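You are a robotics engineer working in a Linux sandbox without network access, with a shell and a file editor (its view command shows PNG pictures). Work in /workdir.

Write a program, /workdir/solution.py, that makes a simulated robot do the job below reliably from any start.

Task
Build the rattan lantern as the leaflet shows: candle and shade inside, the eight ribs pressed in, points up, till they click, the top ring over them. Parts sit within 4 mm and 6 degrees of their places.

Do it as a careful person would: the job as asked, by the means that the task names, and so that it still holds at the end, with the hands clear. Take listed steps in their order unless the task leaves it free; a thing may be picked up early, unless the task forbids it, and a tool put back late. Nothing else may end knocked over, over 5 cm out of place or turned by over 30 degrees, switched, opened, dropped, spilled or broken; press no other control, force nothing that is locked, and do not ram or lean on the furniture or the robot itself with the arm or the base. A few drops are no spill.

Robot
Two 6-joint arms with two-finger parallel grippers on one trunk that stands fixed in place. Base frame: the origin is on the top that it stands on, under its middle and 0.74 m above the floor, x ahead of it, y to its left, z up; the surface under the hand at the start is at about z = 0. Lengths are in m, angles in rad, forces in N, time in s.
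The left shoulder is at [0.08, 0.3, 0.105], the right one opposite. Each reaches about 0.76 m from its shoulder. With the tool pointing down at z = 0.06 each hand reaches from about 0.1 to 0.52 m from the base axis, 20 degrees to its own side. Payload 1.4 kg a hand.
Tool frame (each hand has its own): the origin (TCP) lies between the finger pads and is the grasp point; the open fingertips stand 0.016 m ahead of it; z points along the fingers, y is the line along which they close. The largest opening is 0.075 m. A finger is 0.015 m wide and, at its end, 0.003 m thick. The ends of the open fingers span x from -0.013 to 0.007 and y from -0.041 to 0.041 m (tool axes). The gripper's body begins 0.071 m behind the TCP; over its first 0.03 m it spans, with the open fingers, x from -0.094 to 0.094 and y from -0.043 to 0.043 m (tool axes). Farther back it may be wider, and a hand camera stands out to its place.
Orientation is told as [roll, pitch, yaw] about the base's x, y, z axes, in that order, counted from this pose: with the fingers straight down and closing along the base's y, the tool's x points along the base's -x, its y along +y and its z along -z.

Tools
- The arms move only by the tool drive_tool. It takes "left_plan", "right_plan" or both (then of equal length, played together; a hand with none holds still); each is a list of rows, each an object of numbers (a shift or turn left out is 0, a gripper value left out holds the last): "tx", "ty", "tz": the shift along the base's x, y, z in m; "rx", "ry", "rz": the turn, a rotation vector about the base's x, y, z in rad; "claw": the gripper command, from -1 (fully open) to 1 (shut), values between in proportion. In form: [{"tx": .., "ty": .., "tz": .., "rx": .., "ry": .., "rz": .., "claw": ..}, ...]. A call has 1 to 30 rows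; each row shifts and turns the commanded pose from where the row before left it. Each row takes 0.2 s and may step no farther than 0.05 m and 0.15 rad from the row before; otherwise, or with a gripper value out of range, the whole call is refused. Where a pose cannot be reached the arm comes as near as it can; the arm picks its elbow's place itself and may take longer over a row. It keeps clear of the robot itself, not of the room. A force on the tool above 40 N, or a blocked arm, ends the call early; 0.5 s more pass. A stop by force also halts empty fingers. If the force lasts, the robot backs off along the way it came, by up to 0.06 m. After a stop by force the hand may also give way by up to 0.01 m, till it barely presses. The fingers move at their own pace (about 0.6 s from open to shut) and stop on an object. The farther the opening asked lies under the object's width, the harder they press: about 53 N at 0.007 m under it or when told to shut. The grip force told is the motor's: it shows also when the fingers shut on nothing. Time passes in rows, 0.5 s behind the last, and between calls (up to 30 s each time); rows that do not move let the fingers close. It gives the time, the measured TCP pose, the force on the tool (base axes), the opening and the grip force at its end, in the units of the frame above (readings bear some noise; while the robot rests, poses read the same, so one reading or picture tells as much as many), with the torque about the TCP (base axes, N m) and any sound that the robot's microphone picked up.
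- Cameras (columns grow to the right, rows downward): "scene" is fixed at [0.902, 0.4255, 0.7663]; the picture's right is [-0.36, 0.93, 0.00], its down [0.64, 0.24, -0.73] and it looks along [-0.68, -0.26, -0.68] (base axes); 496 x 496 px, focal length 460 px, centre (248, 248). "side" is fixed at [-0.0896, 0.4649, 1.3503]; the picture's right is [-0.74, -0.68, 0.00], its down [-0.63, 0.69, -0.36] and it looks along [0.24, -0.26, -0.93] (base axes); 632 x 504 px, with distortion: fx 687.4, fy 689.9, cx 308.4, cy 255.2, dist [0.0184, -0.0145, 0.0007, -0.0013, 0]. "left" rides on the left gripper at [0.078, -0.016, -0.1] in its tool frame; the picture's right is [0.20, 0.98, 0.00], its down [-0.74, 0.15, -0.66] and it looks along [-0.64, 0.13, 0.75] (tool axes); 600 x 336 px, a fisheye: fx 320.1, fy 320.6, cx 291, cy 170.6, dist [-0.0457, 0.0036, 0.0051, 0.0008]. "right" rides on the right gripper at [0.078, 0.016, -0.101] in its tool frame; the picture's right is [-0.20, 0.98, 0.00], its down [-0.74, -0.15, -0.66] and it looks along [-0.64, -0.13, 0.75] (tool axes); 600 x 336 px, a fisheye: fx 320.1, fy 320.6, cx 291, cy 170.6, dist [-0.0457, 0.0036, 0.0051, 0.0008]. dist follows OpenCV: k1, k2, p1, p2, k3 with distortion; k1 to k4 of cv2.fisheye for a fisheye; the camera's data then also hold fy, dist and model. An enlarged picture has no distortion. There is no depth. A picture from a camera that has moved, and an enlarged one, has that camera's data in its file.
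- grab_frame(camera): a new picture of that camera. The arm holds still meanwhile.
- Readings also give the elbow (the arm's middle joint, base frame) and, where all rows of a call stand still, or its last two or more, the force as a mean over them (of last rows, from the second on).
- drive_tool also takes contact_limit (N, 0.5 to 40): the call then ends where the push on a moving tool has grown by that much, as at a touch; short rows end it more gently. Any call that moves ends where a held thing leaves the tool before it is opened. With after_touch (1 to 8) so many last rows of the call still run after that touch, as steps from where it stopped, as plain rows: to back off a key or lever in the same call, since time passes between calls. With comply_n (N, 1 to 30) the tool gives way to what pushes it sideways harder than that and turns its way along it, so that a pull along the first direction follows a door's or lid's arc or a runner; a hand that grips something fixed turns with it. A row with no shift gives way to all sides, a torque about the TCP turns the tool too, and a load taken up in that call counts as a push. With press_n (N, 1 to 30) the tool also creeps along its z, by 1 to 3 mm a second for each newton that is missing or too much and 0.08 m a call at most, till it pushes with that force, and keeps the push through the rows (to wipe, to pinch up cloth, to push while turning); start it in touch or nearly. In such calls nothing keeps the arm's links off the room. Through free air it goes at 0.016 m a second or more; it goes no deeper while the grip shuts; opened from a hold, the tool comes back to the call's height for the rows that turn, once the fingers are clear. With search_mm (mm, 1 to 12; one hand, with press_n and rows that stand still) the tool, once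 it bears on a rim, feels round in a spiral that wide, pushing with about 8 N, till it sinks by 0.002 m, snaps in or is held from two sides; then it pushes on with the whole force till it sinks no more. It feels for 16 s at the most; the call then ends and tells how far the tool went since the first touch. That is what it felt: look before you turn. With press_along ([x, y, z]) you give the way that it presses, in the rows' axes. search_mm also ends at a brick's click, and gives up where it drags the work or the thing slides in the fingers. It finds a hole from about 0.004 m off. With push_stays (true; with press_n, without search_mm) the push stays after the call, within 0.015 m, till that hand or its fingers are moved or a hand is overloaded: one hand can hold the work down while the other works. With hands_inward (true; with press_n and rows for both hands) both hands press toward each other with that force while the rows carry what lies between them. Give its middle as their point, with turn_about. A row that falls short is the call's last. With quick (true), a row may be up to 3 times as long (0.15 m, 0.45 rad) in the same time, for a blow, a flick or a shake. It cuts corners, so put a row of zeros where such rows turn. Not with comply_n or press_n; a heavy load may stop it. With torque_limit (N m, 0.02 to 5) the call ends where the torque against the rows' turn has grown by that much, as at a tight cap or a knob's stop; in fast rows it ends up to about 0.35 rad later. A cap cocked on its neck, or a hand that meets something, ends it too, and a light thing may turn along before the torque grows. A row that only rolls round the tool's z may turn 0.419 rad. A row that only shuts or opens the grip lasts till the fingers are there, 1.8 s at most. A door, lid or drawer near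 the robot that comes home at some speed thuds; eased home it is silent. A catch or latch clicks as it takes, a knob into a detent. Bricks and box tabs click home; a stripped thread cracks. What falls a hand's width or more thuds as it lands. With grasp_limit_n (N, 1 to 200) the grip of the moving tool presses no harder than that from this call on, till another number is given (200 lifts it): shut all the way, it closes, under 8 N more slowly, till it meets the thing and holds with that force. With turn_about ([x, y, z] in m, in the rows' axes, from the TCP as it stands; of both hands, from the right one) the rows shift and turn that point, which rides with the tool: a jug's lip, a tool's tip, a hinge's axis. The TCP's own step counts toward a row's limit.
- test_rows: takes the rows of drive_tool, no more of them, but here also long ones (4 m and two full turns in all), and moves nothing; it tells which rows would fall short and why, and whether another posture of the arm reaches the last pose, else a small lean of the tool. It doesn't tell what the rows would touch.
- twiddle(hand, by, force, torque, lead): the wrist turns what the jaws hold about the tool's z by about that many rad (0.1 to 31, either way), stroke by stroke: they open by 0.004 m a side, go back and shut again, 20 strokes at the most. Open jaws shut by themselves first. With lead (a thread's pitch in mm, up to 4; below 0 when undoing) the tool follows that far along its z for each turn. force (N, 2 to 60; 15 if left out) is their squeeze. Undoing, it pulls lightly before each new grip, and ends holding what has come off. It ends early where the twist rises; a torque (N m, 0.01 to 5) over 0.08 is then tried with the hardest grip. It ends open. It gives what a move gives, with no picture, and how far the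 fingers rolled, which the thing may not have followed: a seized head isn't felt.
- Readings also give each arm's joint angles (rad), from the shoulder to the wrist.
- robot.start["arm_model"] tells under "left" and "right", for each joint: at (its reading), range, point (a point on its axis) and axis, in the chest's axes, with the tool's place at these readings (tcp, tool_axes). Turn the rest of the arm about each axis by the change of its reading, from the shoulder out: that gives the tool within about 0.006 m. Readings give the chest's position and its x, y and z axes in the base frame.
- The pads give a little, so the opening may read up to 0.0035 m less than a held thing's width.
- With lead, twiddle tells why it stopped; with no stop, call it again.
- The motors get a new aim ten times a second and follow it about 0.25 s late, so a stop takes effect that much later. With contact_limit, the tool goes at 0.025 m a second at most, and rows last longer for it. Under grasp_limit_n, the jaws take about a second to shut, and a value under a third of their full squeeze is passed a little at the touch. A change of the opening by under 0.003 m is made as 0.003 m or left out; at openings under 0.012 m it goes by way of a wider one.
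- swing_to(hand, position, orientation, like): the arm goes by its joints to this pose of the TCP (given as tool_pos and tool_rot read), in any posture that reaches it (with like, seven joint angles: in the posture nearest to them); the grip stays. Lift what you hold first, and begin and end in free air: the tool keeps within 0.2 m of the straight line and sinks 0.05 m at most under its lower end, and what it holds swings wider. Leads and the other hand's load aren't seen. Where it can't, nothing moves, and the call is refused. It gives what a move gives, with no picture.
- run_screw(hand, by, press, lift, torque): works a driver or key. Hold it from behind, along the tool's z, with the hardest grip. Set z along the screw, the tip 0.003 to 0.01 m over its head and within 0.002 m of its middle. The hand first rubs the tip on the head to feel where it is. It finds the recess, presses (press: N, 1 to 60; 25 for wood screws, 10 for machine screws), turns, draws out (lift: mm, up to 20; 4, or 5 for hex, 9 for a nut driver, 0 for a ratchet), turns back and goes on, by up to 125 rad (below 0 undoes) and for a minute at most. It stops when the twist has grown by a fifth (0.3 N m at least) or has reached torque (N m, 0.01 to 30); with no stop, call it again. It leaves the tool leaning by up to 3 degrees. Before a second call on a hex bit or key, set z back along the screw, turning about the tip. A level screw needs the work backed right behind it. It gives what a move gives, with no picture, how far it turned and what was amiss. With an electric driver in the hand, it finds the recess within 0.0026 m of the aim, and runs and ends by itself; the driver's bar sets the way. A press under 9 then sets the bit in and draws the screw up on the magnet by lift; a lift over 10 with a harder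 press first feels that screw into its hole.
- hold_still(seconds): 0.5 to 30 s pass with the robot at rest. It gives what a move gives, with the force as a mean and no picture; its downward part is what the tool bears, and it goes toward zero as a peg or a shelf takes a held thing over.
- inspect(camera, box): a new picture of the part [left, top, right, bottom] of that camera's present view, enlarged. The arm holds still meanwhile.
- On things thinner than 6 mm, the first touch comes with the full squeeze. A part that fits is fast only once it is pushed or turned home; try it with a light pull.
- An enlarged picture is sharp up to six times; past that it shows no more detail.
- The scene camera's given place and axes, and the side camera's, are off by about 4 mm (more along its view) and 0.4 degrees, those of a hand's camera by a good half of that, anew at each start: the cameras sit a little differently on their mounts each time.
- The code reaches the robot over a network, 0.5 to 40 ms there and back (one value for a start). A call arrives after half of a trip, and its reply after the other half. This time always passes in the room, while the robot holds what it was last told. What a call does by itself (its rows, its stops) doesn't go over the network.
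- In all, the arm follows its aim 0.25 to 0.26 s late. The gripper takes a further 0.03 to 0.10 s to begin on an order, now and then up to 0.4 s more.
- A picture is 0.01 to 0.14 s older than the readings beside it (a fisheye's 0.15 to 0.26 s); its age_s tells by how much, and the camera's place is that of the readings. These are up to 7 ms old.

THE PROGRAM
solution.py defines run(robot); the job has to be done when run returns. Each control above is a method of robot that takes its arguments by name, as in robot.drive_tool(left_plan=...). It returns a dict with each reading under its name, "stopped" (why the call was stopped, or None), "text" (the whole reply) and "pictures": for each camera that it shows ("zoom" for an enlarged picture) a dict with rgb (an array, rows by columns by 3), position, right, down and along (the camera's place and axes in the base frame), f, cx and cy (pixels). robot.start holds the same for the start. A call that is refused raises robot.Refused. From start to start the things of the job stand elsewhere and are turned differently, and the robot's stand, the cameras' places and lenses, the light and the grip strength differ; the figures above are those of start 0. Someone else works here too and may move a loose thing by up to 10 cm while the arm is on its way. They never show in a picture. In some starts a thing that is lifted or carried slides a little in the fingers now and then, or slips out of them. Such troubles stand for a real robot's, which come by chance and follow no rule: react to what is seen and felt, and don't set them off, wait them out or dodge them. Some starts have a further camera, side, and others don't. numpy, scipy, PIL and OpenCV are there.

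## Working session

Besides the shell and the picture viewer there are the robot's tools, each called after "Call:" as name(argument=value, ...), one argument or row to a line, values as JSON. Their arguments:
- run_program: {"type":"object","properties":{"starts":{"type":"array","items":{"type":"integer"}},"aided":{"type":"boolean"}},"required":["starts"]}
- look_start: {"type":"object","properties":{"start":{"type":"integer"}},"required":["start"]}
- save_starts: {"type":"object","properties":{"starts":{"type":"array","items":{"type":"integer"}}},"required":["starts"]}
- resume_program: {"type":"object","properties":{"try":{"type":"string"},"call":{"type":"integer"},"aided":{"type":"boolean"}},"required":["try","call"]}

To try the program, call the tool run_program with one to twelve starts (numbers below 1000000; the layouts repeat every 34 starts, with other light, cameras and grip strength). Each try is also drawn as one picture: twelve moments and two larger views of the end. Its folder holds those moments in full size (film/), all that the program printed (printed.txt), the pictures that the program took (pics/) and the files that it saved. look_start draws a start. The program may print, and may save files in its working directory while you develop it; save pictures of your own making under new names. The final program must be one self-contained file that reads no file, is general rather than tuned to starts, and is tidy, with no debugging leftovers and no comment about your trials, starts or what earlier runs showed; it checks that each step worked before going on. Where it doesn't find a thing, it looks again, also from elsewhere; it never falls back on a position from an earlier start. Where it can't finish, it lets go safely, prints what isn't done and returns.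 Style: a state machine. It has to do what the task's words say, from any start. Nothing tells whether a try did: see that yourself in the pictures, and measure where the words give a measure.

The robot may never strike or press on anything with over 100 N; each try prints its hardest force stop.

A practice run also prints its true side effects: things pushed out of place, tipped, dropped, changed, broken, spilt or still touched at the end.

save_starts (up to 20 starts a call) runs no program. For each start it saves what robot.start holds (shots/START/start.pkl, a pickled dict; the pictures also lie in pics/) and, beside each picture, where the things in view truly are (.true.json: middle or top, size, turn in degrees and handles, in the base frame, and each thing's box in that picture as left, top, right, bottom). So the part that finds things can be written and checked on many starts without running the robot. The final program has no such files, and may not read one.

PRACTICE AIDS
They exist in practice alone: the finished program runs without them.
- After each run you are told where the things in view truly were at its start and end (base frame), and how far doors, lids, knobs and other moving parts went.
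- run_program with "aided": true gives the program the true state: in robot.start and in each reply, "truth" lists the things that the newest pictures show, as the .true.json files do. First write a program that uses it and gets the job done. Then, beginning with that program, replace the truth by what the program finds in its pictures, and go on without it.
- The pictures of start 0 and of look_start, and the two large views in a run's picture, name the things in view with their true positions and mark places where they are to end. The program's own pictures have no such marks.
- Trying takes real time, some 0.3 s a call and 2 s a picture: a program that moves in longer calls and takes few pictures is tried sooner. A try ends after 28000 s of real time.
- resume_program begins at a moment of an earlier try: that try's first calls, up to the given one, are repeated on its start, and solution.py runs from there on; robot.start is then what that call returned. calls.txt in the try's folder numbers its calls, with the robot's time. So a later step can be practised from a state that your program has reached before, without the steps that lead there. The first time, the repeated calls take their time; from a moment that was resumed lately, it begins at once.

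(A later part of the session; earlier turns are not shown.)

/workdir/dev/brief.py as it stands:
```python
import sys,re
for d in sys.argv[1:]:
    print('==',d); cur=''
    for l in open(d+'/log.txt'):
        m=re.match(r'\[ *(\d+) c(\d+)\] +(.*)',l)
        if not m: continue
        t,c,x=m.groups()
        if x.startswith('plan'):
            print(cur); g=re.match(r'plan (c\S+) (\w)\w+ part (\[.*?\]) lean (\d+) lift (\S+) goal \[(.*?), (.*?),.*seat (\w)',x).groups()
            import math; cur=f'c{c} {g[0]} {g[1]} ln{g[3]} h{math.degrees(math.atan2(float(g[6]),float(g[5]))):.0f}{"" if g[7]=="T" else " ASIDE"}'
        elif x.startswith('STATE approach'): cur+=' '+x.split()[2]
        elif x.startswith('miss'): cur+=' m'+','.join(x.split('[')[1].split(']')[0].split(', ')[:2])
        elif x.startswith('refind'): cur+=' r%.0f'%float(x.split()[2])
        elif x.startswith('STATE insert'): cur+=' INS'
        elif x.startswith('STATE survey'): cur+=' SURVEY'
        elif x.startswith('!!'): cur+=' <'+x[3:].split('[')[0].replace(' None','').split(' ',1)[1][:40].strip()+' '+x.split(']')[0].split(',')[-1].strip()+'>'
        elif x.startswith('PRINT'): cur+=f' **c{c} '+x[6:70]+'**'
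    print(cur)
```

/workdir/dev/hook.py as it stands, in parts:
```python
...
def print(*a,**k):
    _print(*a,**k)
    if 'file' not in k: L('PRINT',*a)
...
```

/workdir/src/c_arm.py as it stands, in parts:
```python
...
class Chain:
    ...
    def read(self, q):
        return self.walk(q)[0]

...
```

Call:
run_program(
  starts=[2003,2010,2017,2024,2031,2038,2045,2052,2059,2066,2073,2080],
)

```text
start 2003: the program ran to its end; ended at 821 s after 783 calls; force stops 0; side effects: none; picture: runs/040_start2003/film.png
truly, at the start (base frame, m): battery candle middle [0.225, 0.347, 0.047], turned -136.0 degrees; woven shade middle [0.27, 0.504, 0.062], turned 17.0 degrees; top ring middle [0.412, 0.334, 0.017], turned -90.0 degrees; cane rib middle [0.285, -0.04, 0.084], turned -90.0 degrees; cane rib middle [0.285, -0.095, 0.084], turned -90.0 degrees; cane rib middle [0.285, -0.15, 0.084], turned -90.0 degrees; cane rib middle [0.285, -0.205, 0.084], turned -90.0 degrees; cane rib middle [0.37, -0.04, 0.084], turned -90.0 degrees; cane rib middle [0.37, -0.095, 0.084], turned -90.0 degrees; cane rib middle [0.37, -0.15, 0.084], turned -90.0 degrees; cane rib middle [0.37, -0.205, 0.084], turned -90.0 degrees; lantern base middle [0.32, 0.15, 0.024], turned -90.0 degrees; lantern work board middle [0.34, 0.15, 0.018], turned -90.0 degrees; leaflet middle [0.62, 0.1, 0.133], turned -87.0 degrees; teal work t-shirt middle [0.466, 0.698, 0.046], its own corners (two of the hem, then the upper outer ends) [[0.509, 0.797, 0.002], [0.49, 0.765, 0.002], [0.426, 0.795, 0.031], [0.44, 0.794, 0.004]], the middle of its top edge [0.445, 0.64, 0.079], 12% lying open
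truly, at the end (base frame, m): battery candle middle [0.322, 0.149, 0.069], turned 144.0 degrees; woven shade middle [0.323, 0.15, 0.084], turned -51.0 degrees; top ring middle [0.322, 0.15, 0.144], turned -134.0 degrees; cane rib middle [0.378, 0.15, 0.092], turned -31.0 degrees; cane rib middle [0.362, 0.109, 0.092], turned -71.0 degrees; cane rib middle [0.321, 0.092, 0.092], turned -100.0 degrees; cane rib middle [0.281, 0.109, 0.092], turned -37.0 degrees; cane rib middle [0.264, 0.149, 0.092], turned -37.0 degrees; cane rib middle [0.28, 0.189, 0.092], turned -20.0 degrees; cane rib middle [0.361, 0.19, 0.092], turned -59.0 degrees; cane rib middle [0.32, 0.206, 0.092], turned -19.0 degrees; lantern base middle [0.321, 0.149, 0.024], turned -89.0 degrees; lantern work board middle [0.34, 0.15, 0.018], turned -90.0 degrees; teal work t-shirt middle [0.466, 0.698, 0.046], its own corners (two of the hem, then the upper outer ends) [[0.509, 0.797, 0.002], [0.49, 0.765, 0.002], [0.426, 0.795, 0.031], [0.44, 0.794, 0.004]], the middle of its top edge [0.445, 0.64, 0.079], 12% lying open
All parts are in their places; 8 of 8 ribs were heard to click.
1178 s, 783 calls

start 2010: the program ran to its end; ended at 747 s after 733 calls; force stops 0; side effects: none; picture: runs/040_start2010/film.png
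truly, at the start (base frame, m): battery candle middle [0.223, 0.351, 0.047], turned 127.0 degrees; woven shade middle [0.23, 0.499, 0.062], turned 135.0 degrees; top ring middle [0.395, 0.345, 0.017], turned -90.0 degrees; cane rib middle [0.285, -0.04, 0.084], turned -90.0 degrees; cane rib middle [0.285, -0.095, 0.084], turned -90.0 degrees; cane rib middle [0.285, -0.15, 0.084], turned -90.0 degrees; cane rib middle [0.285, -0.205, 0.084], turned -90.0 degrees; cane rib middle [0.37, -0.04, 0.084], turned -90.0 degrees; cane rib middle [0.37, -0.095, 0.084], turned -90.0 degrees; cane rib middle [0.37, -0.15, 0.084], turned -90.0 degrees; cane rib middle [0.37, -0.205, 0.084], turned -90.0 degrees; lantern base middle [0.32, 0.15, 0.024], turned -90.0 degrees; leaflet middle [0.626, 0.242, 0.133], turned -86.0 degrees; lantern work board middle [0.34, 0.15, 0.018], turned -90.0 degrees; teal work t-shirt middle [0.466, 0.698, 0.046], its own corners (two of the hem, then the upper outer ends) [[0.509, 0.797, 0.002], [0.49, 0.765, 0.002], [0.426, 0.795, 0.031], [0.44, 0.794, 0.004]], the middle of its top edge [0.445, 0.64, 0.079], 12% lying open
truly, at the end (base frame, m): battery candle middle [0.321, 0.151, 0.069], turned 46.0 degrees; woven shade middle [0.322, 0.152, 0.084], turned 42.0 degrees; top ring middle [0.32, 0.151, 0.144], turned -136.0 degrees; cane rib middle [0.377, 0.151, 0.092], turned -30.0 degrees; cane rib middle [0.359, 0.111, 0.092], turned -70.0 degrees; cane rib middle [0.319, 0.094, 0.092], turned -99.0 degrees; cane rib middle [0.279, 0.112, 0.092], turned -40.0 degrees; cane rib middle [0.263, 0.152, 0.092], turned -40.0 degrees; cane rib middle [0.28, 0.192, 0.092], turned -21.0 degrees; cane rib middle [0.361, 0.191, 0.092],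 turned -59.0 degrees; cane rib middle [0.321, 0.208, 0.092], turned -15.0 degrees; lantern base middle [0.32, 0.151, 0.024], turned -91.0 degrees; lantern work board middle [0.34, 0.15, 0.018], turned -90.0 degrees; teal work t-shirt middle [0.466, 0.698, 0.046], its own corners (two of the hem, then the upper outer ends) [[0.509, 0.797, 0.002], [0.49, 0.765, 0.002], [0.426, 0.795, 0.031], [0.44, 0.794, 0.004]], the middle of its top edge [0.445, 0.64, 0.079], 12% lying open
All parts are in their places; 8 of 8 ribs were heard to click.
1128 s, 733 calls

start 2017: the program ran to its end; ended at 816 s after 789 calls; force stops 0; side effects: none; picture: runs/040_start2017/film.png
truly, at the start (base frame, m): battery candle middle [0.241, 0.377, 0.047], turned 46.0 degrees; woven shade middle [0.255, 0.509, 0.062], turned 78.0 degrees; top ring middle [0.395, 0.345, 0.017], turned -90.0 degrees; cane rib middle [0.285, -0.04, 0.084], turned -90.0 degrees; cane rib middle [0.285, -0.095, 0.084], turned -90.0 degrees; cane rib middle [0.285, -0.15, 0.084], turned -90.0 degrees; cane rib middle [0.285, -0.205, 0.084], turned -90.0 degrees; cane rib middle [0.37, -0.04, 0.084], turned -90.0 degrees; cane rib middle [0.37, -0.095, 0.084], turned -90.0 degrees; cane rib middle [0.37, -0.15, 0.084], turned -90.0 degrees; cane rib middle [0.37, -0.205, 0.084], turned -90.0 degrees; lantern base middle [0.32, 0.15, 0.024], turned -90.0 degrees; leaflet middle [0.607, 0.208, 0.133], turned -93.0 degrees; lantern work board middle [0.34, 0.15, 0.018], turned -90.0 degrees; teal work t-shirt middle [0.466, 0.698, 0.046], its own corners (two of the hem, then the upper outer ends) [[0.509, 0.797, 0.002], [0.49, 0.765, 0.002], [0.426, 0.795, 0.031], [0.44, 0.794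, 0.004]], the middle of its top edge [0.445, 0.64, 0.079], 12% lying open
truly, at the end (base frame, m): battery candle middle [0.321, 0.149, 0.069], turned -31.0 degrees; woven shade middle [0.321, 0.149, 0.084], turned 6.0 degrees; top ring middle [0.32, 0.15, 0.144], turned -133.0 degrees; cane rib middle [0.359, 0.19, 0.092], turned -70.0 degrees; cane rib middle [0.279, 0.188, 0.092], turned -78.0 degrees; cane rib middle [0.362, 0.11, 0.092], turned -70.0 degrees; cane rib middle [0.322, 0.092, 0.092], turned -62.0 degrees; cane rib middle [0.377, 0.151, 0.092], turned -36.0 degrees; cane rib middle [0.318, 0.206, 0.092], turned -16.0 degrees; cane rib middle [0.263, 0.147, 0.092], turned -40.0 degrees; cane rib middle [0.281, 0.107, 0.092], turned -59.0 degrees; lantern base middle [0.32, 0.149, 0.024], turned -88.0 degrees; lantern work board middle [0.34, 0.15, 0.018], turned -90.0 degrees; teal work t-shirt middle [0.466, 0.698, 0.046], its own corners (two of the hem, then the upper outer ends) [[0.509, 0.797, 0.002], [0.49, 0.765, 0.002], [0.426, 0.795, 0.031], [0.44, 0.794, 0.004]], the middle of its top edge [0.445, 0.64, 0.079], 12% lying open
All parts are in their places; 8 of 8 ribs were heard to click.
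1160 s, 789 calls

start 2024: the program ran to its end; ended at 988 s after 862 calls; force stops 0; side effects: none; picture: runs/040_start2024/film.png
truly, at the start (base frame, m): battery candle middle [0.161, 0.235, 0.038], turned 81.0 degrees; woven shade middle [0.267, 0.58, 0.059], turned -143.0 degrees; top ring middle [0.395, 0.345, 0.017], turned -90.0 degrees; cane rib middle [0.285, -0.04, 0.084], turned -90.0 degrees; cane rib middle [0.285, -0.095, 0.084], turned -90.0 degrees; cane rib middle [0.285, -0.15, 0.084], turned -90.0 degrees; cane rib middle [0.285, -0.205, 0.084], turned -90.0 degrees; cane rib middle [0.37, -0.04, 0.084], turned -90.0 degrees; cane rib middle [0.37, -0.095, 0.084], turned -90.0 degrees; cane rib middle [0.37, -0.15, 0.084], turned -90.0 degrees; cane rib middle [0.37, -0.205, 0.084], turned -90.0 degrees; lantern base middle [0.32, 0.15, 0.024], turned -90.0 degrees; lantern work board middle [0.34, 0.15, 0.018], turned -90.0 degrees; leaflet middle [0.62, 0.138, 0.133], turned -94.0 degrees; teal work t-shirt middle [0.466, 0.698, 0.046], its own corners (two of the hem, then the upper outer ends) [[0.509, 0.797, 0.002], [0.49, 0.765, 0.002], [0.426, 0.795, 0.031], [0.44, 0.794, 0.004]], the middle of its top edge [0.445, 0.64, 0.079], 12% lying open
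truly, at the end (base frame, m): battery candle middle [0.323, 0.151, 0.069], turned 41.0 degrees; woven shade middle [0.323, 0.151, 0.084], turned 146.0 degrees; top ring middle [0.322, 0.15, 0.144], turned -135.0 degrees; cane rib middle [0.379, 0.151, 0.092], turned -30.0 degrees; cane rib middle [0.282, 0.11, 0.092], turned -42.0 degrees; cane rib middle [0.265, 0.15, 0.092], turned -29.0 degrees; cane rib middle [0.322, 0.093, 0.092], turned -86.0 degrees; cane rib middle [0.281, 0.19, 0.092], turned -89.0 degrees; cane rib middle [0.362, 0.11, 0.092], turned -82.0 degrees; cane rib middle [0.362, 0.191, 0.092], turned -73.0 degrees; cane rib middle [0.321, 0.207, 0.092], turned -15.0 degrees; lantern base middle [0.322, 0.15, 0.024], turned -90.0 degrees; lantern work board middle [0.34, 0.15, 0.018], turned -90.0 degrees; teal work t-shirt middle [0.466, 0.698, 0.046], its own corners (two of the hem, then the upper outer ends) [[0.509, 0.797, 0.002], [0.49, 0.765, 0.002], [0.426, 0.795, 0.031], [0.44, 0.794, 0.004]], the middle of its top edge [0.445, 0.64, 0.079], 12% lying open
grasp: the right arm stopped in row 9 (right hand): the held thing left the tool; the commanded pose is now the measured one
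carry: the left arm stopped in row 8 (left hand): the held thing left the tool; the commanded pose is now the measured one
The rib is laid down, to be taken anew.
All parts are in their places; 8 of 8 ribs were heard to click.
1241 s, 862 calls

start 2031: the program ran to its end; ended at 839 s after 802 calls; force stops 0; side effects: none; picture: runs/040_start2031/film.png
truly, at the start (base frame, m): battery candle middle [0.262, 0.354, 0.047], turned -105.0 degrees; woven shade middle [0.267, 0.548, 0.062], turned -75.0 degrees; top ring middle [0.394, 0.316, 0.017], turned -96.0 degrees; cane rib middle [0.285, -0.04, 0.084], turned -90.0 degrees; cane rib middle [0.285, -0.095, 0.084], turned -90.0 degrees; cane rib middle [0.285, -0.15, 0.084], turned -90.0 degrees; cane rib middle [0.285, -0.205, 0.084], turned -90.0 degrees; cane rib middle [0.37, -0.04, 0.084], turned -90.0 degrees; cane rib middle [0.37, -0.095, 0.084], turned -90.0 degrees; cane rib middle [0.37, -0.15, 0.084], turned -90.0 degrees; cane rib middle [0.37, -0.205, 0.084], turned -90.0 degrees; lantern base middle [0.32, 0.15, 0.024], turned -90.0 degrees; lantern work board middle [0.34, 0.15, 0.018], turned -90.0 degrees; leaflet middle [0.614, 0.092, 0.133], turned -85.0 degrees; teal work t-shirt middle [0.466, 0.698, 0.046], its own corners (two of the hem, then the upper outer ends) [[0.509, 0.797, 0.002], [0.49, 0.765, 0.002], [0.426, 0.795, 0.031], [0.44, 0.794, 0.004]], the middle of its top edge [0.445, 0.64, 0.079], 12% lying open
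truly, at the end (base frame, m): battery candle middle [0.322, 0.151, 0.069], turned -175.0 degrees; woven shade middle [0.323, 0.149, 0.084], turned -160.0 degrees; top ring middle [0.321, 0.151, 0.144], turned -135.0 degrees; cane rib middle [0.378, 0.15, 0.092], turned -33.0 degrees; cane rib middle [0.361, 0.11, 0.092], turned -72.0 degrees; cane rib middle [0.321, 0.093, 0.092], turned -101.0 degrees; cane rib middle [0.28, 0.11, 0.092], turned -30.0 degrees; cane rib middle [0.264, 0.15, 0.092], turned -36.0 degrees; cane rib middle [0.281, 0.191, 0.092], turned -20.0 degrees; cane rib middle [0.321, 0.207, 0.092], turned -15.0 degrees; cane rib middle [0.361, 0.19, 0.092], turned -55.0 degrees; lantern base middle [0.321, 0.15, 0.024], turned -90.0 degrees; lantern work board middle [0.34, 0.15, 0.018], turned -90.0 degrees; teal work t-shirt middle [0.466, 0.698, 0.046], its own corners (two of the hem, then the upper outer ends) [[0.509, 0.797, 0.002], [0.49, 0.765, 0.002], [0.426, 0.795, 0.031], [0.44, 0.794, 0.004]], the middle of its top edge [0.445, 0.64, 0.079], 12% lying open
carry: the right arm stopped in row 12 (right hand): the held thing left the tool; the commanded pose is now the measured one
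All parts are in their places; 8 of 8 ribs were heard to click.
1169 s, 802 calls

start 2038: the program ran to its end; ended at 746 s after 717 calls; force stops 0; side effects: none; picture: runs/040_start2038/film.png
truly, at the start (base frame, m): battery candle middle [0.321, 0.485, 0.047], turned 110.0 degrees; woven shade middle [0.21, 0.483, 0.062], turned 75.0 degrees; top ring middle [0.404, 0.337, 0.017], turned 2.0 degrees; cane rib middle [0.285, -0.04, 0.084], turned -90.0 degrees; cane rib middle [0.285, -0.095, 0.084], turned -90.0 degrees; cane rib middle [0.285, -0.15, 0.084], turned -90.0 degrees; cane rib middle [0.285, -0.205, 0.084], turned -90.0 degrees; cane rib middle [0.37, -0.04, 0.084], turned -90.0 degrees; cane rib middle [0.37, -0.095, 0.084], turned -90.0 degrees; cane rib middle [0.37, -0.15, 0.084], turned -90.0 degrees; cane rib middle [0.37, -0.205, 0.084], turned -90.0 degrees; lantern base middle [0.32, 0.15, 0.024], turned -90.0 degrees; lantern work board middle [0.34, 0.15, 0.018], turned -90.0 degrees; leaflet middle [0.625, 0.105, 0.133], turned -91.0 degrees; teal work t-shirt middle [0.466, 0.698, 0.046], its own corners (two of the hem, then the upper outer ends) [[0.509, 0.797, 0.002], [0.49, 0.765, 0.002], [0.426, 0.795, 0.031], [0.44, 0.794, 0.004]], the middle of its top edge [0.445, 0.64, 0.079], 12% lying open
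truly, at the end (base frame, m): battery candle middle [0.323, 0.15, 0.069], turned 40.0 degrees; woven shade middle [0.323, 0.149, 0.084], turned -18.0 degrees; top ring middle [0.322, 0.15, 0.144], turned -45.0 degrees; cane rib middle [0.379, 0.15, 0.092], turned -31.0 degrees; cane rib middle [0.362, 0.11, 0.092], turned -70.0 degrees; cane rib middle [0.265, 0.15, 0.092], turned -30.0 degrees; cane rib middle [0.282, 0.109, 0.092], turned -50.0 degrees; cane rib middle [0.281, 0.19, 0.092], turned -36.0 degrees; cane rib middle [0.321, 0.207, 0.092], turned -24.0 degrees; cane rib middle [0.322, 0.093, 0.092], turned -83.0 degrees; cane rib middle [0.362, 0.19, 0.092], turned -50.0 degrees; lantern base middle [0.322, 0.15, 0.024], turned -90.0 degrees; lantern work board middle [0.34, 0.15, 0.018], turned -90.0 degrees; teal work t-shirt middle [0.466, 0.698, 0.046], its own corners (two of the hem, then the upper outer ends) [[0.509, 0.797, 0.002], [0.49, 0.765, 0.002], [0.426, 0.795, 0.031], [0.44, 0.794, 0.004]], the middle of its top edge [0.445, 0.64, 0.079], 12% lying open
All parts are in their places; 8 of 8 ribs were heard to click.
1087 s, 717 calls

start 2045: the program ran to its end; ended at 797 s after 792 calls; force stops 0; side effects: none; picture: runs/040_start2045/film.png
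truly, at the start (base frame, m): battery candle middle [0.212, 0.418, 0.047], turned -60.0 degrees; woven shade middle [0.31, 0.485, 0.062], turned -90.0 degrees; top ring middle [0.395, 0.345, 0.017], turned -90.0 degrees; cane rib middle [0.285, -0.04, 0.084], turned -90.0 degrees; cane rib middle [0.285, -0.095, 0.084], turned -90.0 degrees; cane rib middle [0.285, -0.15, 0.084], turned -90.0 degrees; cane rib middle [0.285, -0.205, 0.084], turned -90.0 degrees; cane rib middle [0.37, -0.04, 0.084], turned -90.0 degrees; cane rib middle [0.37, -0.095, 0.084], turned -90.0 degrees; cane rib middle [0.37, -0.15, 0.084], turned -90.0 degrees; cane rib middle [0.37, -0.205, 0.084], turned -90.0 degrees; lantern base middle [0.32, 0.15, 0.024], turned -90.0 degrees; lantern work board middle [0.34, 0.15, 0.018], turned -90.0 degrees; leaflet middle [0.627, 0.208, 0.133], turned -91.0 degrees; teal work t-shirt middle [0.466, 0.698, 0.046], its own corners (two of the hem, then the upper outer ends) [[0.509, 0.797, 0.002], [0.49, 0.765, 0.002], [0.426, 0.795, 0.031], [0.44, 0.794, 0.004]], the middle of its top edge [0.445, 0.64, 0.079], 12% lying open
truly, at the end (base frame, m): battery candle middle [0.322, 0.15, 0.069], turned -159.0 degrees; woven shade middle [0.323, 0.151, 0.084], turned -156.0 degrees; top ring middle [0.322, 0.15, 0.144], turned -135.0 degrees; cane rib middle [0.378, 0.15, 0.092], turned -31.0 degrees; cane rib middle [0.362, 0.11, 0.092], turned -72.0 degrees; cane rib middle [0.322, 0.093, 0.092], turned -92.0 degrees; cane rib middle [0.281, 0.109, 0.092], turned -32.0 degrees; cane rib middle [0.264, 0.149, 0.092], turned -37.0 degrees; cane rib middle [0.281, 0.19, 0.092], turned -22.0 degrees; cane rib middle [0.361, 0.19, 0.092],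 turned -53.0 degrees; cane rib middle [0.321, 0.207, 0.092], turned -13.0 degrees; lantern base middle [0.321, 0.15, 0.024], turned -90.0 degrees; lantern work board middle [0.34, 0.15, 0.018], turned -90.0 degrees; teal work t-shirt middle [0.466, 0.698, 0.046], its own corners (two of the hem, then the upper outer ends) [[0.509, 0.797, 0.002], [0.49, 0.765, 0.002], [0.426, 0.795, 0.031], [0.44, 0.794, 0.004]], the middle of its top edge [0.445, 0.64, 0.079], 12% lying open
All parts are in their places; 8 of 8 ribs were heard to click.
1134 s, 792 calls

start 2052: the program ran to its end; ended at 720 s after 738 calls; force stops 0; side effects: none; picture: runs/040_start2052/film.png
truly, at the start (base frame, m): battery candle middle [0.159, -0.01, 0.038], turned 82.0 degrees; woven shade middle [0.21, 0.191, 0.062], turned -20.0 degrees; top ring middle [0.365, 0.117, 0.017], turned -97.0 degrees; cane rib middle [0.285, -0.34, 0.084], turned -90.0 degrees; cane rib middle [0.285, -0.395, 0.084], turned -90.0 degrees; cane rib middle [0.285, -0.45, 0.084], turned -90.0 degrees; cane rib middle [0.285, -0.505, 0.084], turned -90.0 degrees; cane rib middle [0.37, -0.34, 0.084], turned -90.0 degrees; cane rib middle [0.37, -0.395, 0.084], turned -90.0 degrees; cane rib middle [0.37, -0.45, 0.084], turned -90.0 degrees; cane rib middle [0.37, -0.505, 0.084], turned -90.0 degrees; teal work t-shirt middle [0.466, 0.398, 0.046], its own corners (two of the hem, then the upper outer ends) [[0.509, 0.497, 0.002], [0.49, 0.465, 0.002], [0.426, 0.495, 0.031], [0.44, 0.494, 0.004]], the middle of its top edge [0.445, 0.34, 0.079], 12% lying open; lantern work board middle [0.34, -0.15, 0.018], turned -90.0 degrees; lantern base middle [0.32, -0.15, 0.024], turned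 -90.0 degrees
truly, at the end (base frame, m): battery candle middle [0.321, -0.15, 0.069], turned 92.0 degrees; woven shade middle [0.321, -0.15, 0.084], turned -45.0 degrees; top ring middle [0.32, -0.15, 0.144], turned -90.0 degrees; cane rib middle [0.319, -0.207, 0.092], turned -88.0 degrees; cane rib middle [0.32, -0.093, 0.092], turned 37.0 degrees; cane rib middle [0.263, -0.149, 0.092], turned -38.0 degrees; cane rib middle [0.279, -0.19, 0.092], turned -2.0 degrees; cane rib middle [0.36, -0.19, 0.092], turned -110.0 degrees; cane rib middle [0.28, -0.109, 0.092], turned 26.0 degrees; cane rib middle [0.377, -0.15, 0.092], turned -71.0 degrees; cane rib middle [0.36, -0.11, 0.092], turned -39.0 degrees; teal work t-shirt middle [0.466, 0.398, 0.046], its own corners (two of the hem, then the upper outer ends) [[0.509, 0.497, 0.002], [0.49, 0.465, 0.002], [0.426, 0.495, 0.031], [0.44, 0.494, 0.004]], the middle of its top edge [0.445, 0.34, 0.079], 12% lying open; lantern work board middle [0.34, -0.15, 0.018], turned -90.0 degrees; lantern base middle [0.32, -0.15, 0.024], turned -90.0 degrees
All parts are in their places; 8 of 8 ribs were heard to click.
1123 s, 738 calls

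start 2059: the program ran to its end; ended at 808 s after 787 calls; force stops 0; side effects: none; picture: runs/040_start2059/film.png
truly, at the start (base frame, m): battery candle middle [0.238, 0.347, 0.047], turned -76.0 degrees; woven shade middle [0.244, 0.466, 0.062], turned 71.0 degrees; top ring middle [0.395, 0.295, 0.017], turned -90.0 degrees; cane rib middle [0.285, -0.09, 0.084], turned -90.0 degrees; cane rib middle [0.285, -0.145, 0.084], turned -90.0 degrees; cane rib middle [0.285, -0.2, 0.084], turned -90.0 degrees; cane rib middle [0.281, -0.261, 0.084], turned -87.0 degrees; cane rib middle [0.37, -0.09, 0.084], turned -90.0 degrees; cane rib middle [0.37, -0.145, 0.084], turned -90.0 degrees; cane rib middle [0.37, -0.2, 0.084], turned -90.0 degrees; cane rib middle [0.37, -0.255, 0.084], turned -90.0 degrees; lantern base middle [0.32, 0.1, 0.024], turned -90.0 degrees; lantern work board middle [0.34, 0.1, 0.018], turned -90.0 degrees; leaflet middle [0.604, 0.084, 0.133], turned -92.0 degrees; teal work t-shirt middle [0.466, 0.648, 0.046], its own corners (two of the hem, then the upper outer ends) [[0.509, 0.747, 0.002], [0.49, 0.715, 0.002], [0.426, 0.745, 0.031], [0.44, 0.744, 0.004]], the middle of its top edge [0.445, 0.59, 0.079], 12% lying open; small brown carton left bottom flap middle [0.145, 0.335, -0.212], turned to 0.0 degrees (shut 90.0, open 0.0)
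truly, at the end (base frame, m): battery candle middle [0.323, 0.1, 0.069], turned -165.0 degrees; woven shade middle [0.324, 0.1, 0.084], turned -27.0 degrees; top ring middle [0.323, 0.101, 0.144], turned -135.0 degrees; cane rib middle [0.281, 0.141, 0.092], turned -81.0 degrees; cane rib middle [0.379, 0.1, 0.092], turned -31.0 degrees; cane rib middle [0.265, 0.1, 0.092], turned -18.0 degrees; cane rib middle [0.281, 0.06, 0.092], turned -18.0 degrees; cane rib middle [0.362, 0.06, 0.092], turned -78.0 degrees; cane rib middle [0.322, 0.043, 0.092], turned -102.0 degrees; cane rib middle [0.322, 0.157, 0.092], turned -17.0 degrees; cane rib middle [0.362, 0.141, 0.092], turned -51.0 degrees; teal work t-shirt middle [0.466, 0.648, 0.046], its own corners (two of the hem, then the upper outer ends) [[0.509, 0.747, 0.002], [0.49, 0.715, 0.002], [0.426, 0.745, 0.031], [0.44, 0.744, 0.004]], the middle of its top edge [0.445, 0.59, 0.079], 12% lying open; lantern base middle [0.322, 0.1, 0.024], turned -90.0 degrees; lantern work board middle [0.34, 0.1, 0.018], turned -90.0 degrees
truly, parts that move: small brown carton left bottom flap turns from 90 (shut) to 0 (open) degrees: 0 at the start, 0 to 0 on the way, 0 at the end; small brown carton back bottom flap turns from 90 (shut) to 0 (open) degrees: 0 at the start, 0 to 0 on the way, 0 at the end; small brown carton right bottom flap turns from 90 (shut) to 0 (open) degrees: -0 at the start, -0 to -0 on the way, -0 at the end; small brown carton front bottom flap turns from 90 (shut) to 0 (open) degrees: 0 at the start, 0 to 0 on the way, 0 at the end
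All parts are in their places; 8 of 8 ribs were heard to click.
1152 s, 787 calls

start 2066: the program ran to its end; ended at 730 s after 686 calls; force stops 0; side effects: none; picture: runs/040_start2066/film.png
truly, at the start (base frame, m): battery candle middle [0.201, 0.37, 0.047], turned -73.0 degrees; woven shade middle [0.201, 0.554, 0.062], turned -142.0 degrees; top ring middle [0.335, 0.319, 0.017], turned -179.0 degrees; cane rib middle [0.235, -0.04, 0.084], turned -90.0 degrees; cane rib middle [0.235, -0.095, 0.084], turned -90.0 degrees; cane rib middle [0.235, -0.15, 0.084], turned -90.0 degrees; cane rib middle [0.235, -0.205, 0.084], turned -90.0 degrees; cane rib middle [0.32, -0.04, 0.084], turned -90.0 degrees; cane rib middle [0.32, -0.095, 0.084], turned -90.0 degrees; cane rib middle [0.32, -0.15, 0.084], turned -90.0 degrees; cane rib middle [0.32, -0.205, 0.084], turned -90.0 degrees; lantern base middle [0.27, 0.15, 0.024], turned -90.0 degrees; lantern work board middle [0.29, 0.15, 0.018], turned -90.0 degrees; leaflet middle [0.587, 0.127, 0.133], turned -90.0 degrees; teal work t-shirt middle [0.416, 0.698, 0.046], its own corners (two of the hem, then the upper outer ends) [[0.459, 0.797, 0.002], [0.44, 0.765, 0.002], [0.376, 0.795, 0.031], [0.39, 0.794, 0.004]], the middle of its top edge [0.395, 0.64, 0.079], 12% lying open
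truly, at the end (base frame, m): battery candle middle [0.27, 0.149, 0.069], turned -162.0 degrees; woven shade middle [0.271, 0.149, 0.084], turned 133.0 degrees; top ring middle [0.27, 0.149, 0.144], turned 136.0 degrees; cane rib middle [0.327, 0.15, 0.092], turned -30.0 degrees; cane rib middle [0.311, 0.109, 0.092], turned -57.0 degrees; cane rib middle [0.271, 0.092, 0.092], turned -99.0 degrees; cane rib middle [0.213, 0.148, 0.092], turned -19.0 degrees; cane rib middle [0.31, 0.19, 0.092], turned -81.0 degrees; cane rib middle [0.269, 0.206, 0.092], turned -31.0 degrees; cane rib middle [0.231, 0.108, 0.092], turned -56.0 degrees; cane rib middle [0.229, 0.189, 0.092], turned 12.0 degrees; lantern base middle [0.27, 0.149, 0.024], turned -89.0 degrees; lantern work board middle [0.29, 0.15, 0.018], turned -90.0 degrees; teal work t-shirt middle [0.416, 0.698, 0.046], its own corners (two of the hem, then the upper outer ends) [[0.459, 0.797, 0.002], [0.44, 0.765, 0.002], [0.376, 0.795, 0.031], [0.39, 0.794, 0.004]], the middle of its top edge [0.395, 0.64, 0.079], 12% lying open
All parts are in their places; 8 of 8 ribs were heard to click.
1084 s, 686 calls

start 2073: the program ran to its end; ended at 1007 s after 905 calls; force stops 0; side effects: none; picture: runs/040_start2073/film.png
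truly, at the start (base frame, m): battery candle middle [0.255, 0.366, 0.047], turned -115.0 degrees; woven shade middle [0.274, 0.506, 0.062], turned -147.0 degrees; top ring middle [0.395, 0.345, 0.017], turned -90.0 degrees; cane rib middle [0.285, -0.04, 0.084], turned -90.0 degrees; cane rib middle [0.285, -0.095, 0.084], turned -90.0 degrees; cane rib middle [0.285, -0.15, 0.084], turned -90.0 degrees; cane rib middle [0.285, -0.205, 0.084], turned -90.0 degrees; cane rib middle [0.37, -0.04, 0.084], turned -90.0 degrees; cane rib middle [0.37, -0.095, 0.084], turned -90.0 degrees; cane rib middle [0.37, -0.15, 0.084], turned -90.0 degrees; cane rib middle [0.37, -0.205, 0.084], turned -90.0 degrees; lantern base middle [0.32, 0.15, 0.024], turned -90.0 degrees; leaflet middle [0.606, 0.233, 0.133], turned -92.0 degrees; lantern work board middle [0.34, 0.15, 0.018], turned -90.0 degrees; teal work t-shirt middle [0.466, 0.698, 0.046], its own corners (two of the hem, then the upper outer ends) [[0.509, 0.797, 0.002], [0.49, 0.765, 0.002], [0.426, 0.795, 0.031], [0.44, 0.794, 0.004]], the middle of its top edge [0.445, 0.64, 0.079], 12% lying open
truly, at the end (base frame, m): battery candle middle [0.321, 0.15, 0.069], turned 165.0 degrees; woven shade middle [0.32, 0.149, 0.084], turned 135.0 degrees; top ring middle [0.32, 0.15, 0.144], turned -135.0 degrees; cane rib middle [0.377, 0.149, 0.092], turned -31.0 degrees; cane rib middle [0.28, 0.19, 0.092], turned -22.0 degrees; cane rib middle [0.36, 0.109, 0.092], turned -72.0 degrees; cane rib middle [0.263, 0.149, 0.092], turned -26.0 degrees; cane rib middle [0.32, 0.092, 0.092], turned -86.0 degrees; cane rib middle [0.32, 0.206, 0.092], turned -33.0 degrees; cane rib middle [0.36, 0.19, 0.092], turned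 -59.0 degrees; cane rib middle [0.28, 0.109, 0.092], turned 153.0 degrees; lantern base middle [0.32, 0.149, 0.024], turned -90.0 degrees; lantern work board middle [0.34, 0.15, 0.018], turned -90.0 degrees; teal work t-shirt middle [0.466, 0.698, 0.046], its own corners (two of the hem, then the upper outer ends) [[0.509, 0.797, 0.002], [0.49, 0.765, 0.002], [0.426, 0.795, 0.031], [0.44, 0.794, 0.004]], the middle of its top edge [0.445, 0.64, 0.079], 12% lying open; leaflet middle [0.606, 0.233, 0.133], turned -92.0 degrees
carry: the right arm stopped in row 13 (right hand): the held thing left the tool; the commanded pose is now the measured one
approach: the rib is not where it was seen
The rib is laid down, to be taken anew.
All parts are in their places; 8 of 8 ribs were heard to click.
1238 s, 905 calls

start 2080: the program ran to its end; ended at 814 s after 813 calls; force stops 0; side effects: none; picture: runs/040_start2080/film.png
truly, at the start (base frame, m): battery candle middle [0.268, 0.343, 0.047], turned -38.0 degrees; woven shade middle [0.31, 0.485, 0.062], turned -90.0 degrees; top ring middle [0.395, 0.345, 0.017], turned -90.0 degrees; cane rib middle [0.285, -0.04, 0.084], turned -90.0 degrees; cane rib middle [0.285, -0.095, 0.084], turned -90.0 degrees; cane rib middle [0.285, -0.15, 0.084], turned -90.0 degrees; cane rib middle [0.285, -0.205, 0.084], turned -90.0 degrees; cane rib middle [0.37, -0.04, 0.084], turned -90.0 degrees; cane rib middle [0.37, -0.095, 0.084], turned -90.0 degrees; cane rib middle [0.37, -0.15, 0.084], turned -90.0 degrees; cane rib middle [0.37, -0.205, 0.084], turned -90.0 degrees; lantern base middle [0.32, 0.15, 0.024], turned -90.0 degrees; leaflet middle [0.611, 0.228, 0.133], turned -87.0 degrees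; lantern work board middle [0.34, 0.15, 0.018], turned -90.0 degrees; teal work t-shirt middle [0.466, 0.698, 0.046], its own corners (two of the hem, then the upper outer ends) [[0.509, 0.797, 0.002], [0.49, 0.765, 0.002], [0.426, 0.795, 0.031], [0.44, 0.794, 0.004]], the middle of its top edge [0.445, 0.64, 0.079], 12% lying open
truly, at the end (base frame, m): battery candle middle [0.32, 0.149, 0.069], turned -108.0 degrees; woven shade middle [0.319, 0.149, 0.084], turned -152.0 degrees; top ring middle [0.32, 0.148, 0.144], turned -133.0 degrees; cane rib middle [0.376, 0.15, 0.092], turned -29.0 degrees; cane rib middle [0.361, 0.109, 0.092], turned -69.0 degrees; cane rib middle [0.262, 0.147, 0.092], turned -28.0 degrees; cane rib middle [0.321, 0.092, 0.092], turned -64.0 degrees; cane rib middle [0.278, 0.188, 0.092], turned -24.0 degrees; cane rib middle [0.359, 0.19, 0.092], turned -72.0 degrees; cane rib middle [0.318, 0.206, 0.092], turned -18.0 degrees; cane rib middle [0.28, 0.107, 0.092], turned -59.0 degrees; lantern base middle [0.319, 0.149, 0.024], turned -88.0 degrees; lantern work board middle [0.34, 0.15, 0.018], turned -90.0 degrees; teal work t-shirt middle [0.466, 0.698, 0.046], its own corners (two of the hem, then the upper outer ends) [[0.509, 0.797, 0.002], [0.49, 0.765, 0.002], [0.426, 0.795, 0.031], [0.44, 0.794, 0.004]], the middle of its top edge [0.445, 0.64, 0.079], 12% lying open; leaflet middle [0.611, 0.228, 0.133], turned -87.0 degrees
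All parts are in their places; 8 of 8 ribs were heard to click.
1155 s, 813 calls
```

```bash
cd /workdir; rm -rf /tmp/src_040; cp -r src /tmp/src_040; ls runs | tail -14 | tr '\n' ' '; echo; grep -h -c "t short" runs/040_*/log.txt | tr '\n' ' '; echo; grep "t short\|pop" runs/040_*/log.txt | cut -c1-260; python3 dev/brief.py runs/040_* | grep -E "h135|h-?18[0-9].*ASIDE|\*\*c[0-9]+ [a-z]" | cut -c1-230
```

```text
038_start1111 039_start1111 040_start2003 040_start2010 040_start2017 040_start2024 040_start2031 040_start2038 040_start2045 040_start2052 040_start2059 040_start2066 040_start2073 040_start2080 
0 0 0 0 0 0 0 0 0 0 0 0 
c347 c1.7 r ln52 h135 rib r2 r3 r2 r1 m-2.0,-0.1 m-1.4,0.3 m0.1,1.1 INS <snap 14.9>
c304 c1.7 r ln52 h135 rib r2 r6 r3 r2 m-0.9,-2.0 m-2.1,-1.4 m0.4,0.6 m-1.3,0.8 INS <snap 12.4>
c347 c1.9 l ln45 h135 rib r4 r3 r1 r1 m0.4,1.8 m-0.8,-0.3 m-0.9,0.3 INS <snap 17.1>
c357 c1.9 r ln52 h135 rib r6 r4 r2 r1 <stopped in row 9 (right hand): the held -1.8> **c374 grasp: the right arm stopped in row 9 (right hand): the held thi** SURVEY
c401 c2.2 l ln38 h135 rib r6 r3 r3 r1 m-1.6,-1.1 m0.1,-0.8 INS <snap 14.4>
c498 c1.0 l ln52 h-45 rib r5 r6 r2 r0 <thud stopped in row 8 (left hand): the h -0.2> **c519 carry: the left arm stopped in row 8 (left hand): the held thing** SURVEY
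c329 c1.7 r ln52 h135 rib r4 r1 r2 r1 m-1.8,0.5 m-2.2,-1.0 m-0.3,-1.1 m-0.0,0.1 INS m0.4,0.8 m0.8,-0.9 <snap 14.1>
c638 c2.0 r ln45 h-135 rib r2 r2 r3 r2 <stopped in row 12 (right hand): the held -1.4> **c661 carry: the right arm stopped in row 12 (right hand): the held th** SURVEY
c321 c1.7 r ln59 h135 rib r6 r7 r0 r0 r0 m0.0,-0.6 m-0.6,-0.6 m-0.4,0.2 INS <snap 15.6>
c314 c1.7 r ln59 h135 rib r6 r1 r1 r0 m-0.5,-0.1 m-1.6,-1.9 m0.8,-1.1 m-0.6,0.2 INS <snap 17.3>
c305 c2.3 r ln52 h135 rib r4 r3 r2 r3 m-1.8,-0.6 m-1.7,0.3 m-0.6,-1.0 m1.4,-0.0 m0.8,-0.5 INS <snap 16.3>
c346 c1.7 l ln45 h135 rib r7 r5 r2 r1 m-0.8,-0.4 m-0.9,-0.3 m-0.4,0.3 INS <snap 17.4>
c409 c1.8 r ln52 h135 rib r1 r4 r4 r2 m1.3,-0.6 m-1.3,-3.0 m-0.6,-0.5 INS <snap 14.2>
c362 c1.8 r ln52 h135 rib r4 r1 r1 r2 <stopped in row 13 (right hand): the held -1.5> **c381 carry: the right arm stopped in row 13 (right hand): the held th** SURVEY
c411 c2.0 r ln52 h135 rib r9 r5 r1 r0 m-0.4,-2.1 m-2.5,-2.3 m1.3,-1.0 m0.9,-0.0 m0.8,0.2 INS <snap 11.8>
c658 c2.5 l ln45 h-90 rib r13 **c668 approach: the rib is not where it was seen** SURVEY
c425 c1.8 r ln52 h135 rib r6 r0 r0 r0 m-0.6,0.1 m-1.1,-0.0 m-0.2,0.3 INS <snap 12.3>
```

```bash
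cd /workdir && for d in runs/040_*; do echo -n "${d:14} "; sed -n '/STATE survey/,/STATE choose/p' $d/log.txt | awk '/STATE choose/{exit} / rib 0\./{printf "%s ", $(index($0,"[ ")==1?6:5)} /cand rib/{printf "| "}' ; echo; done; python3 - <<'EOF'
import re,glob,collections
F=[];M=collections.Counter()
for f in glob.glob('/workdir/runs/040_*/log.txt'):
    t=open(f).read()
    F+=[float(x) for x in re.findall(r'snap None \[[^\]]*, ([-\d.]+)\]',t)]
    for blk in t.split('STATE choose')[1:]:
        M[blk.count('miss rtz')]+=1
print('snap force',min(F),sorted(F)[len(F)//2],sorted(F)[-5:]); print('measurements per part',sorted(M.items()))
EOF
```

```text
2003 | 0.77 0.67 0.71 0.74 0.60 0.55 0.58 0.59 
2010 | 0.74 0.77 0.66 0.73 0.76 0.71 0.66 0.68 0.29 0.39 
2017 | 0.51 0.59 0.76 0.68 0.65 0.62 0.60 0.66 0.68 | 0.17 0.20 0.26 0.31 0.15 
2024 | 0.71 0.69 0.75 0.64 0.65 0.63 0.66 0.67 
2031 | 0.62 0.59 0.61 0.80 0.64 0.60 0.57 0.63 0.77 
2038 | 0.64 0.73 0.67 0.65 0.63 0.61 0.63 0.52 | 0.50 0.48 0.48 0.49 0.19 0.12 0.17 
2045 | 0.64 0.66 0.64 0.64 0.80 0.70 0.77 0.70 0.45 
2052 | 0.57 0.65 0.57 0.57 0.61 0.52 0.60 0.53 | 0.10 0.08 0.08 0.33 0.18 0.15 0.13 0.31 
2059 | 0.71 0.58 0.58 0.77 0.63 0.58 0.61 0.71 0.46 
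2066 | 0.72 0.55 0.73 0.61 0.61 0.59 0.62 0.60 
2073 | 0.55 0.80 0.63 0.72 0.69 0.65 0.57 0.70 0.70 
2080 | 0.66 0.68 0.65 0.59 0.65 0.55 0.62 0.66 
snap force 10.0 15.2 [18.8, 18.9, 19.2, 20.0, 20.7]
measurements per part [(0, 19), (2, 9), (3, 61), (4, 26), (5, 14), (6, 9), (7, 6), (8, 1), (9, 3), (10, 1), (13, 1), (20, 1)]
```

```bash
cd /workdir && cat build.sh && wc -l src/*.py && diff -r src /tmp/src_040 && echo same; ls runs | tail -5; cat dev/opt.py
```

```text
#!/bin/bash
# usage: build.sh [extra files appended]
cd /workdir; cat src/*.py "$@" > solution.py
   148 src/a_geom.py
    77 src/b1_space.py
   350 src/b_view.py
   155 src/b_wkit.py
   131 src/b_xfind.py
   192 src/c_arm.py
   367 src/d_rig.py
   365 src/e_plan.py
   307 src/f_sight.py
   365 src/g_job.py
  2457 total
same
040_start2052
040_start2059
040_start2066
040_start2073
040_start2080
_OPT.update(VIEWS=True)
```

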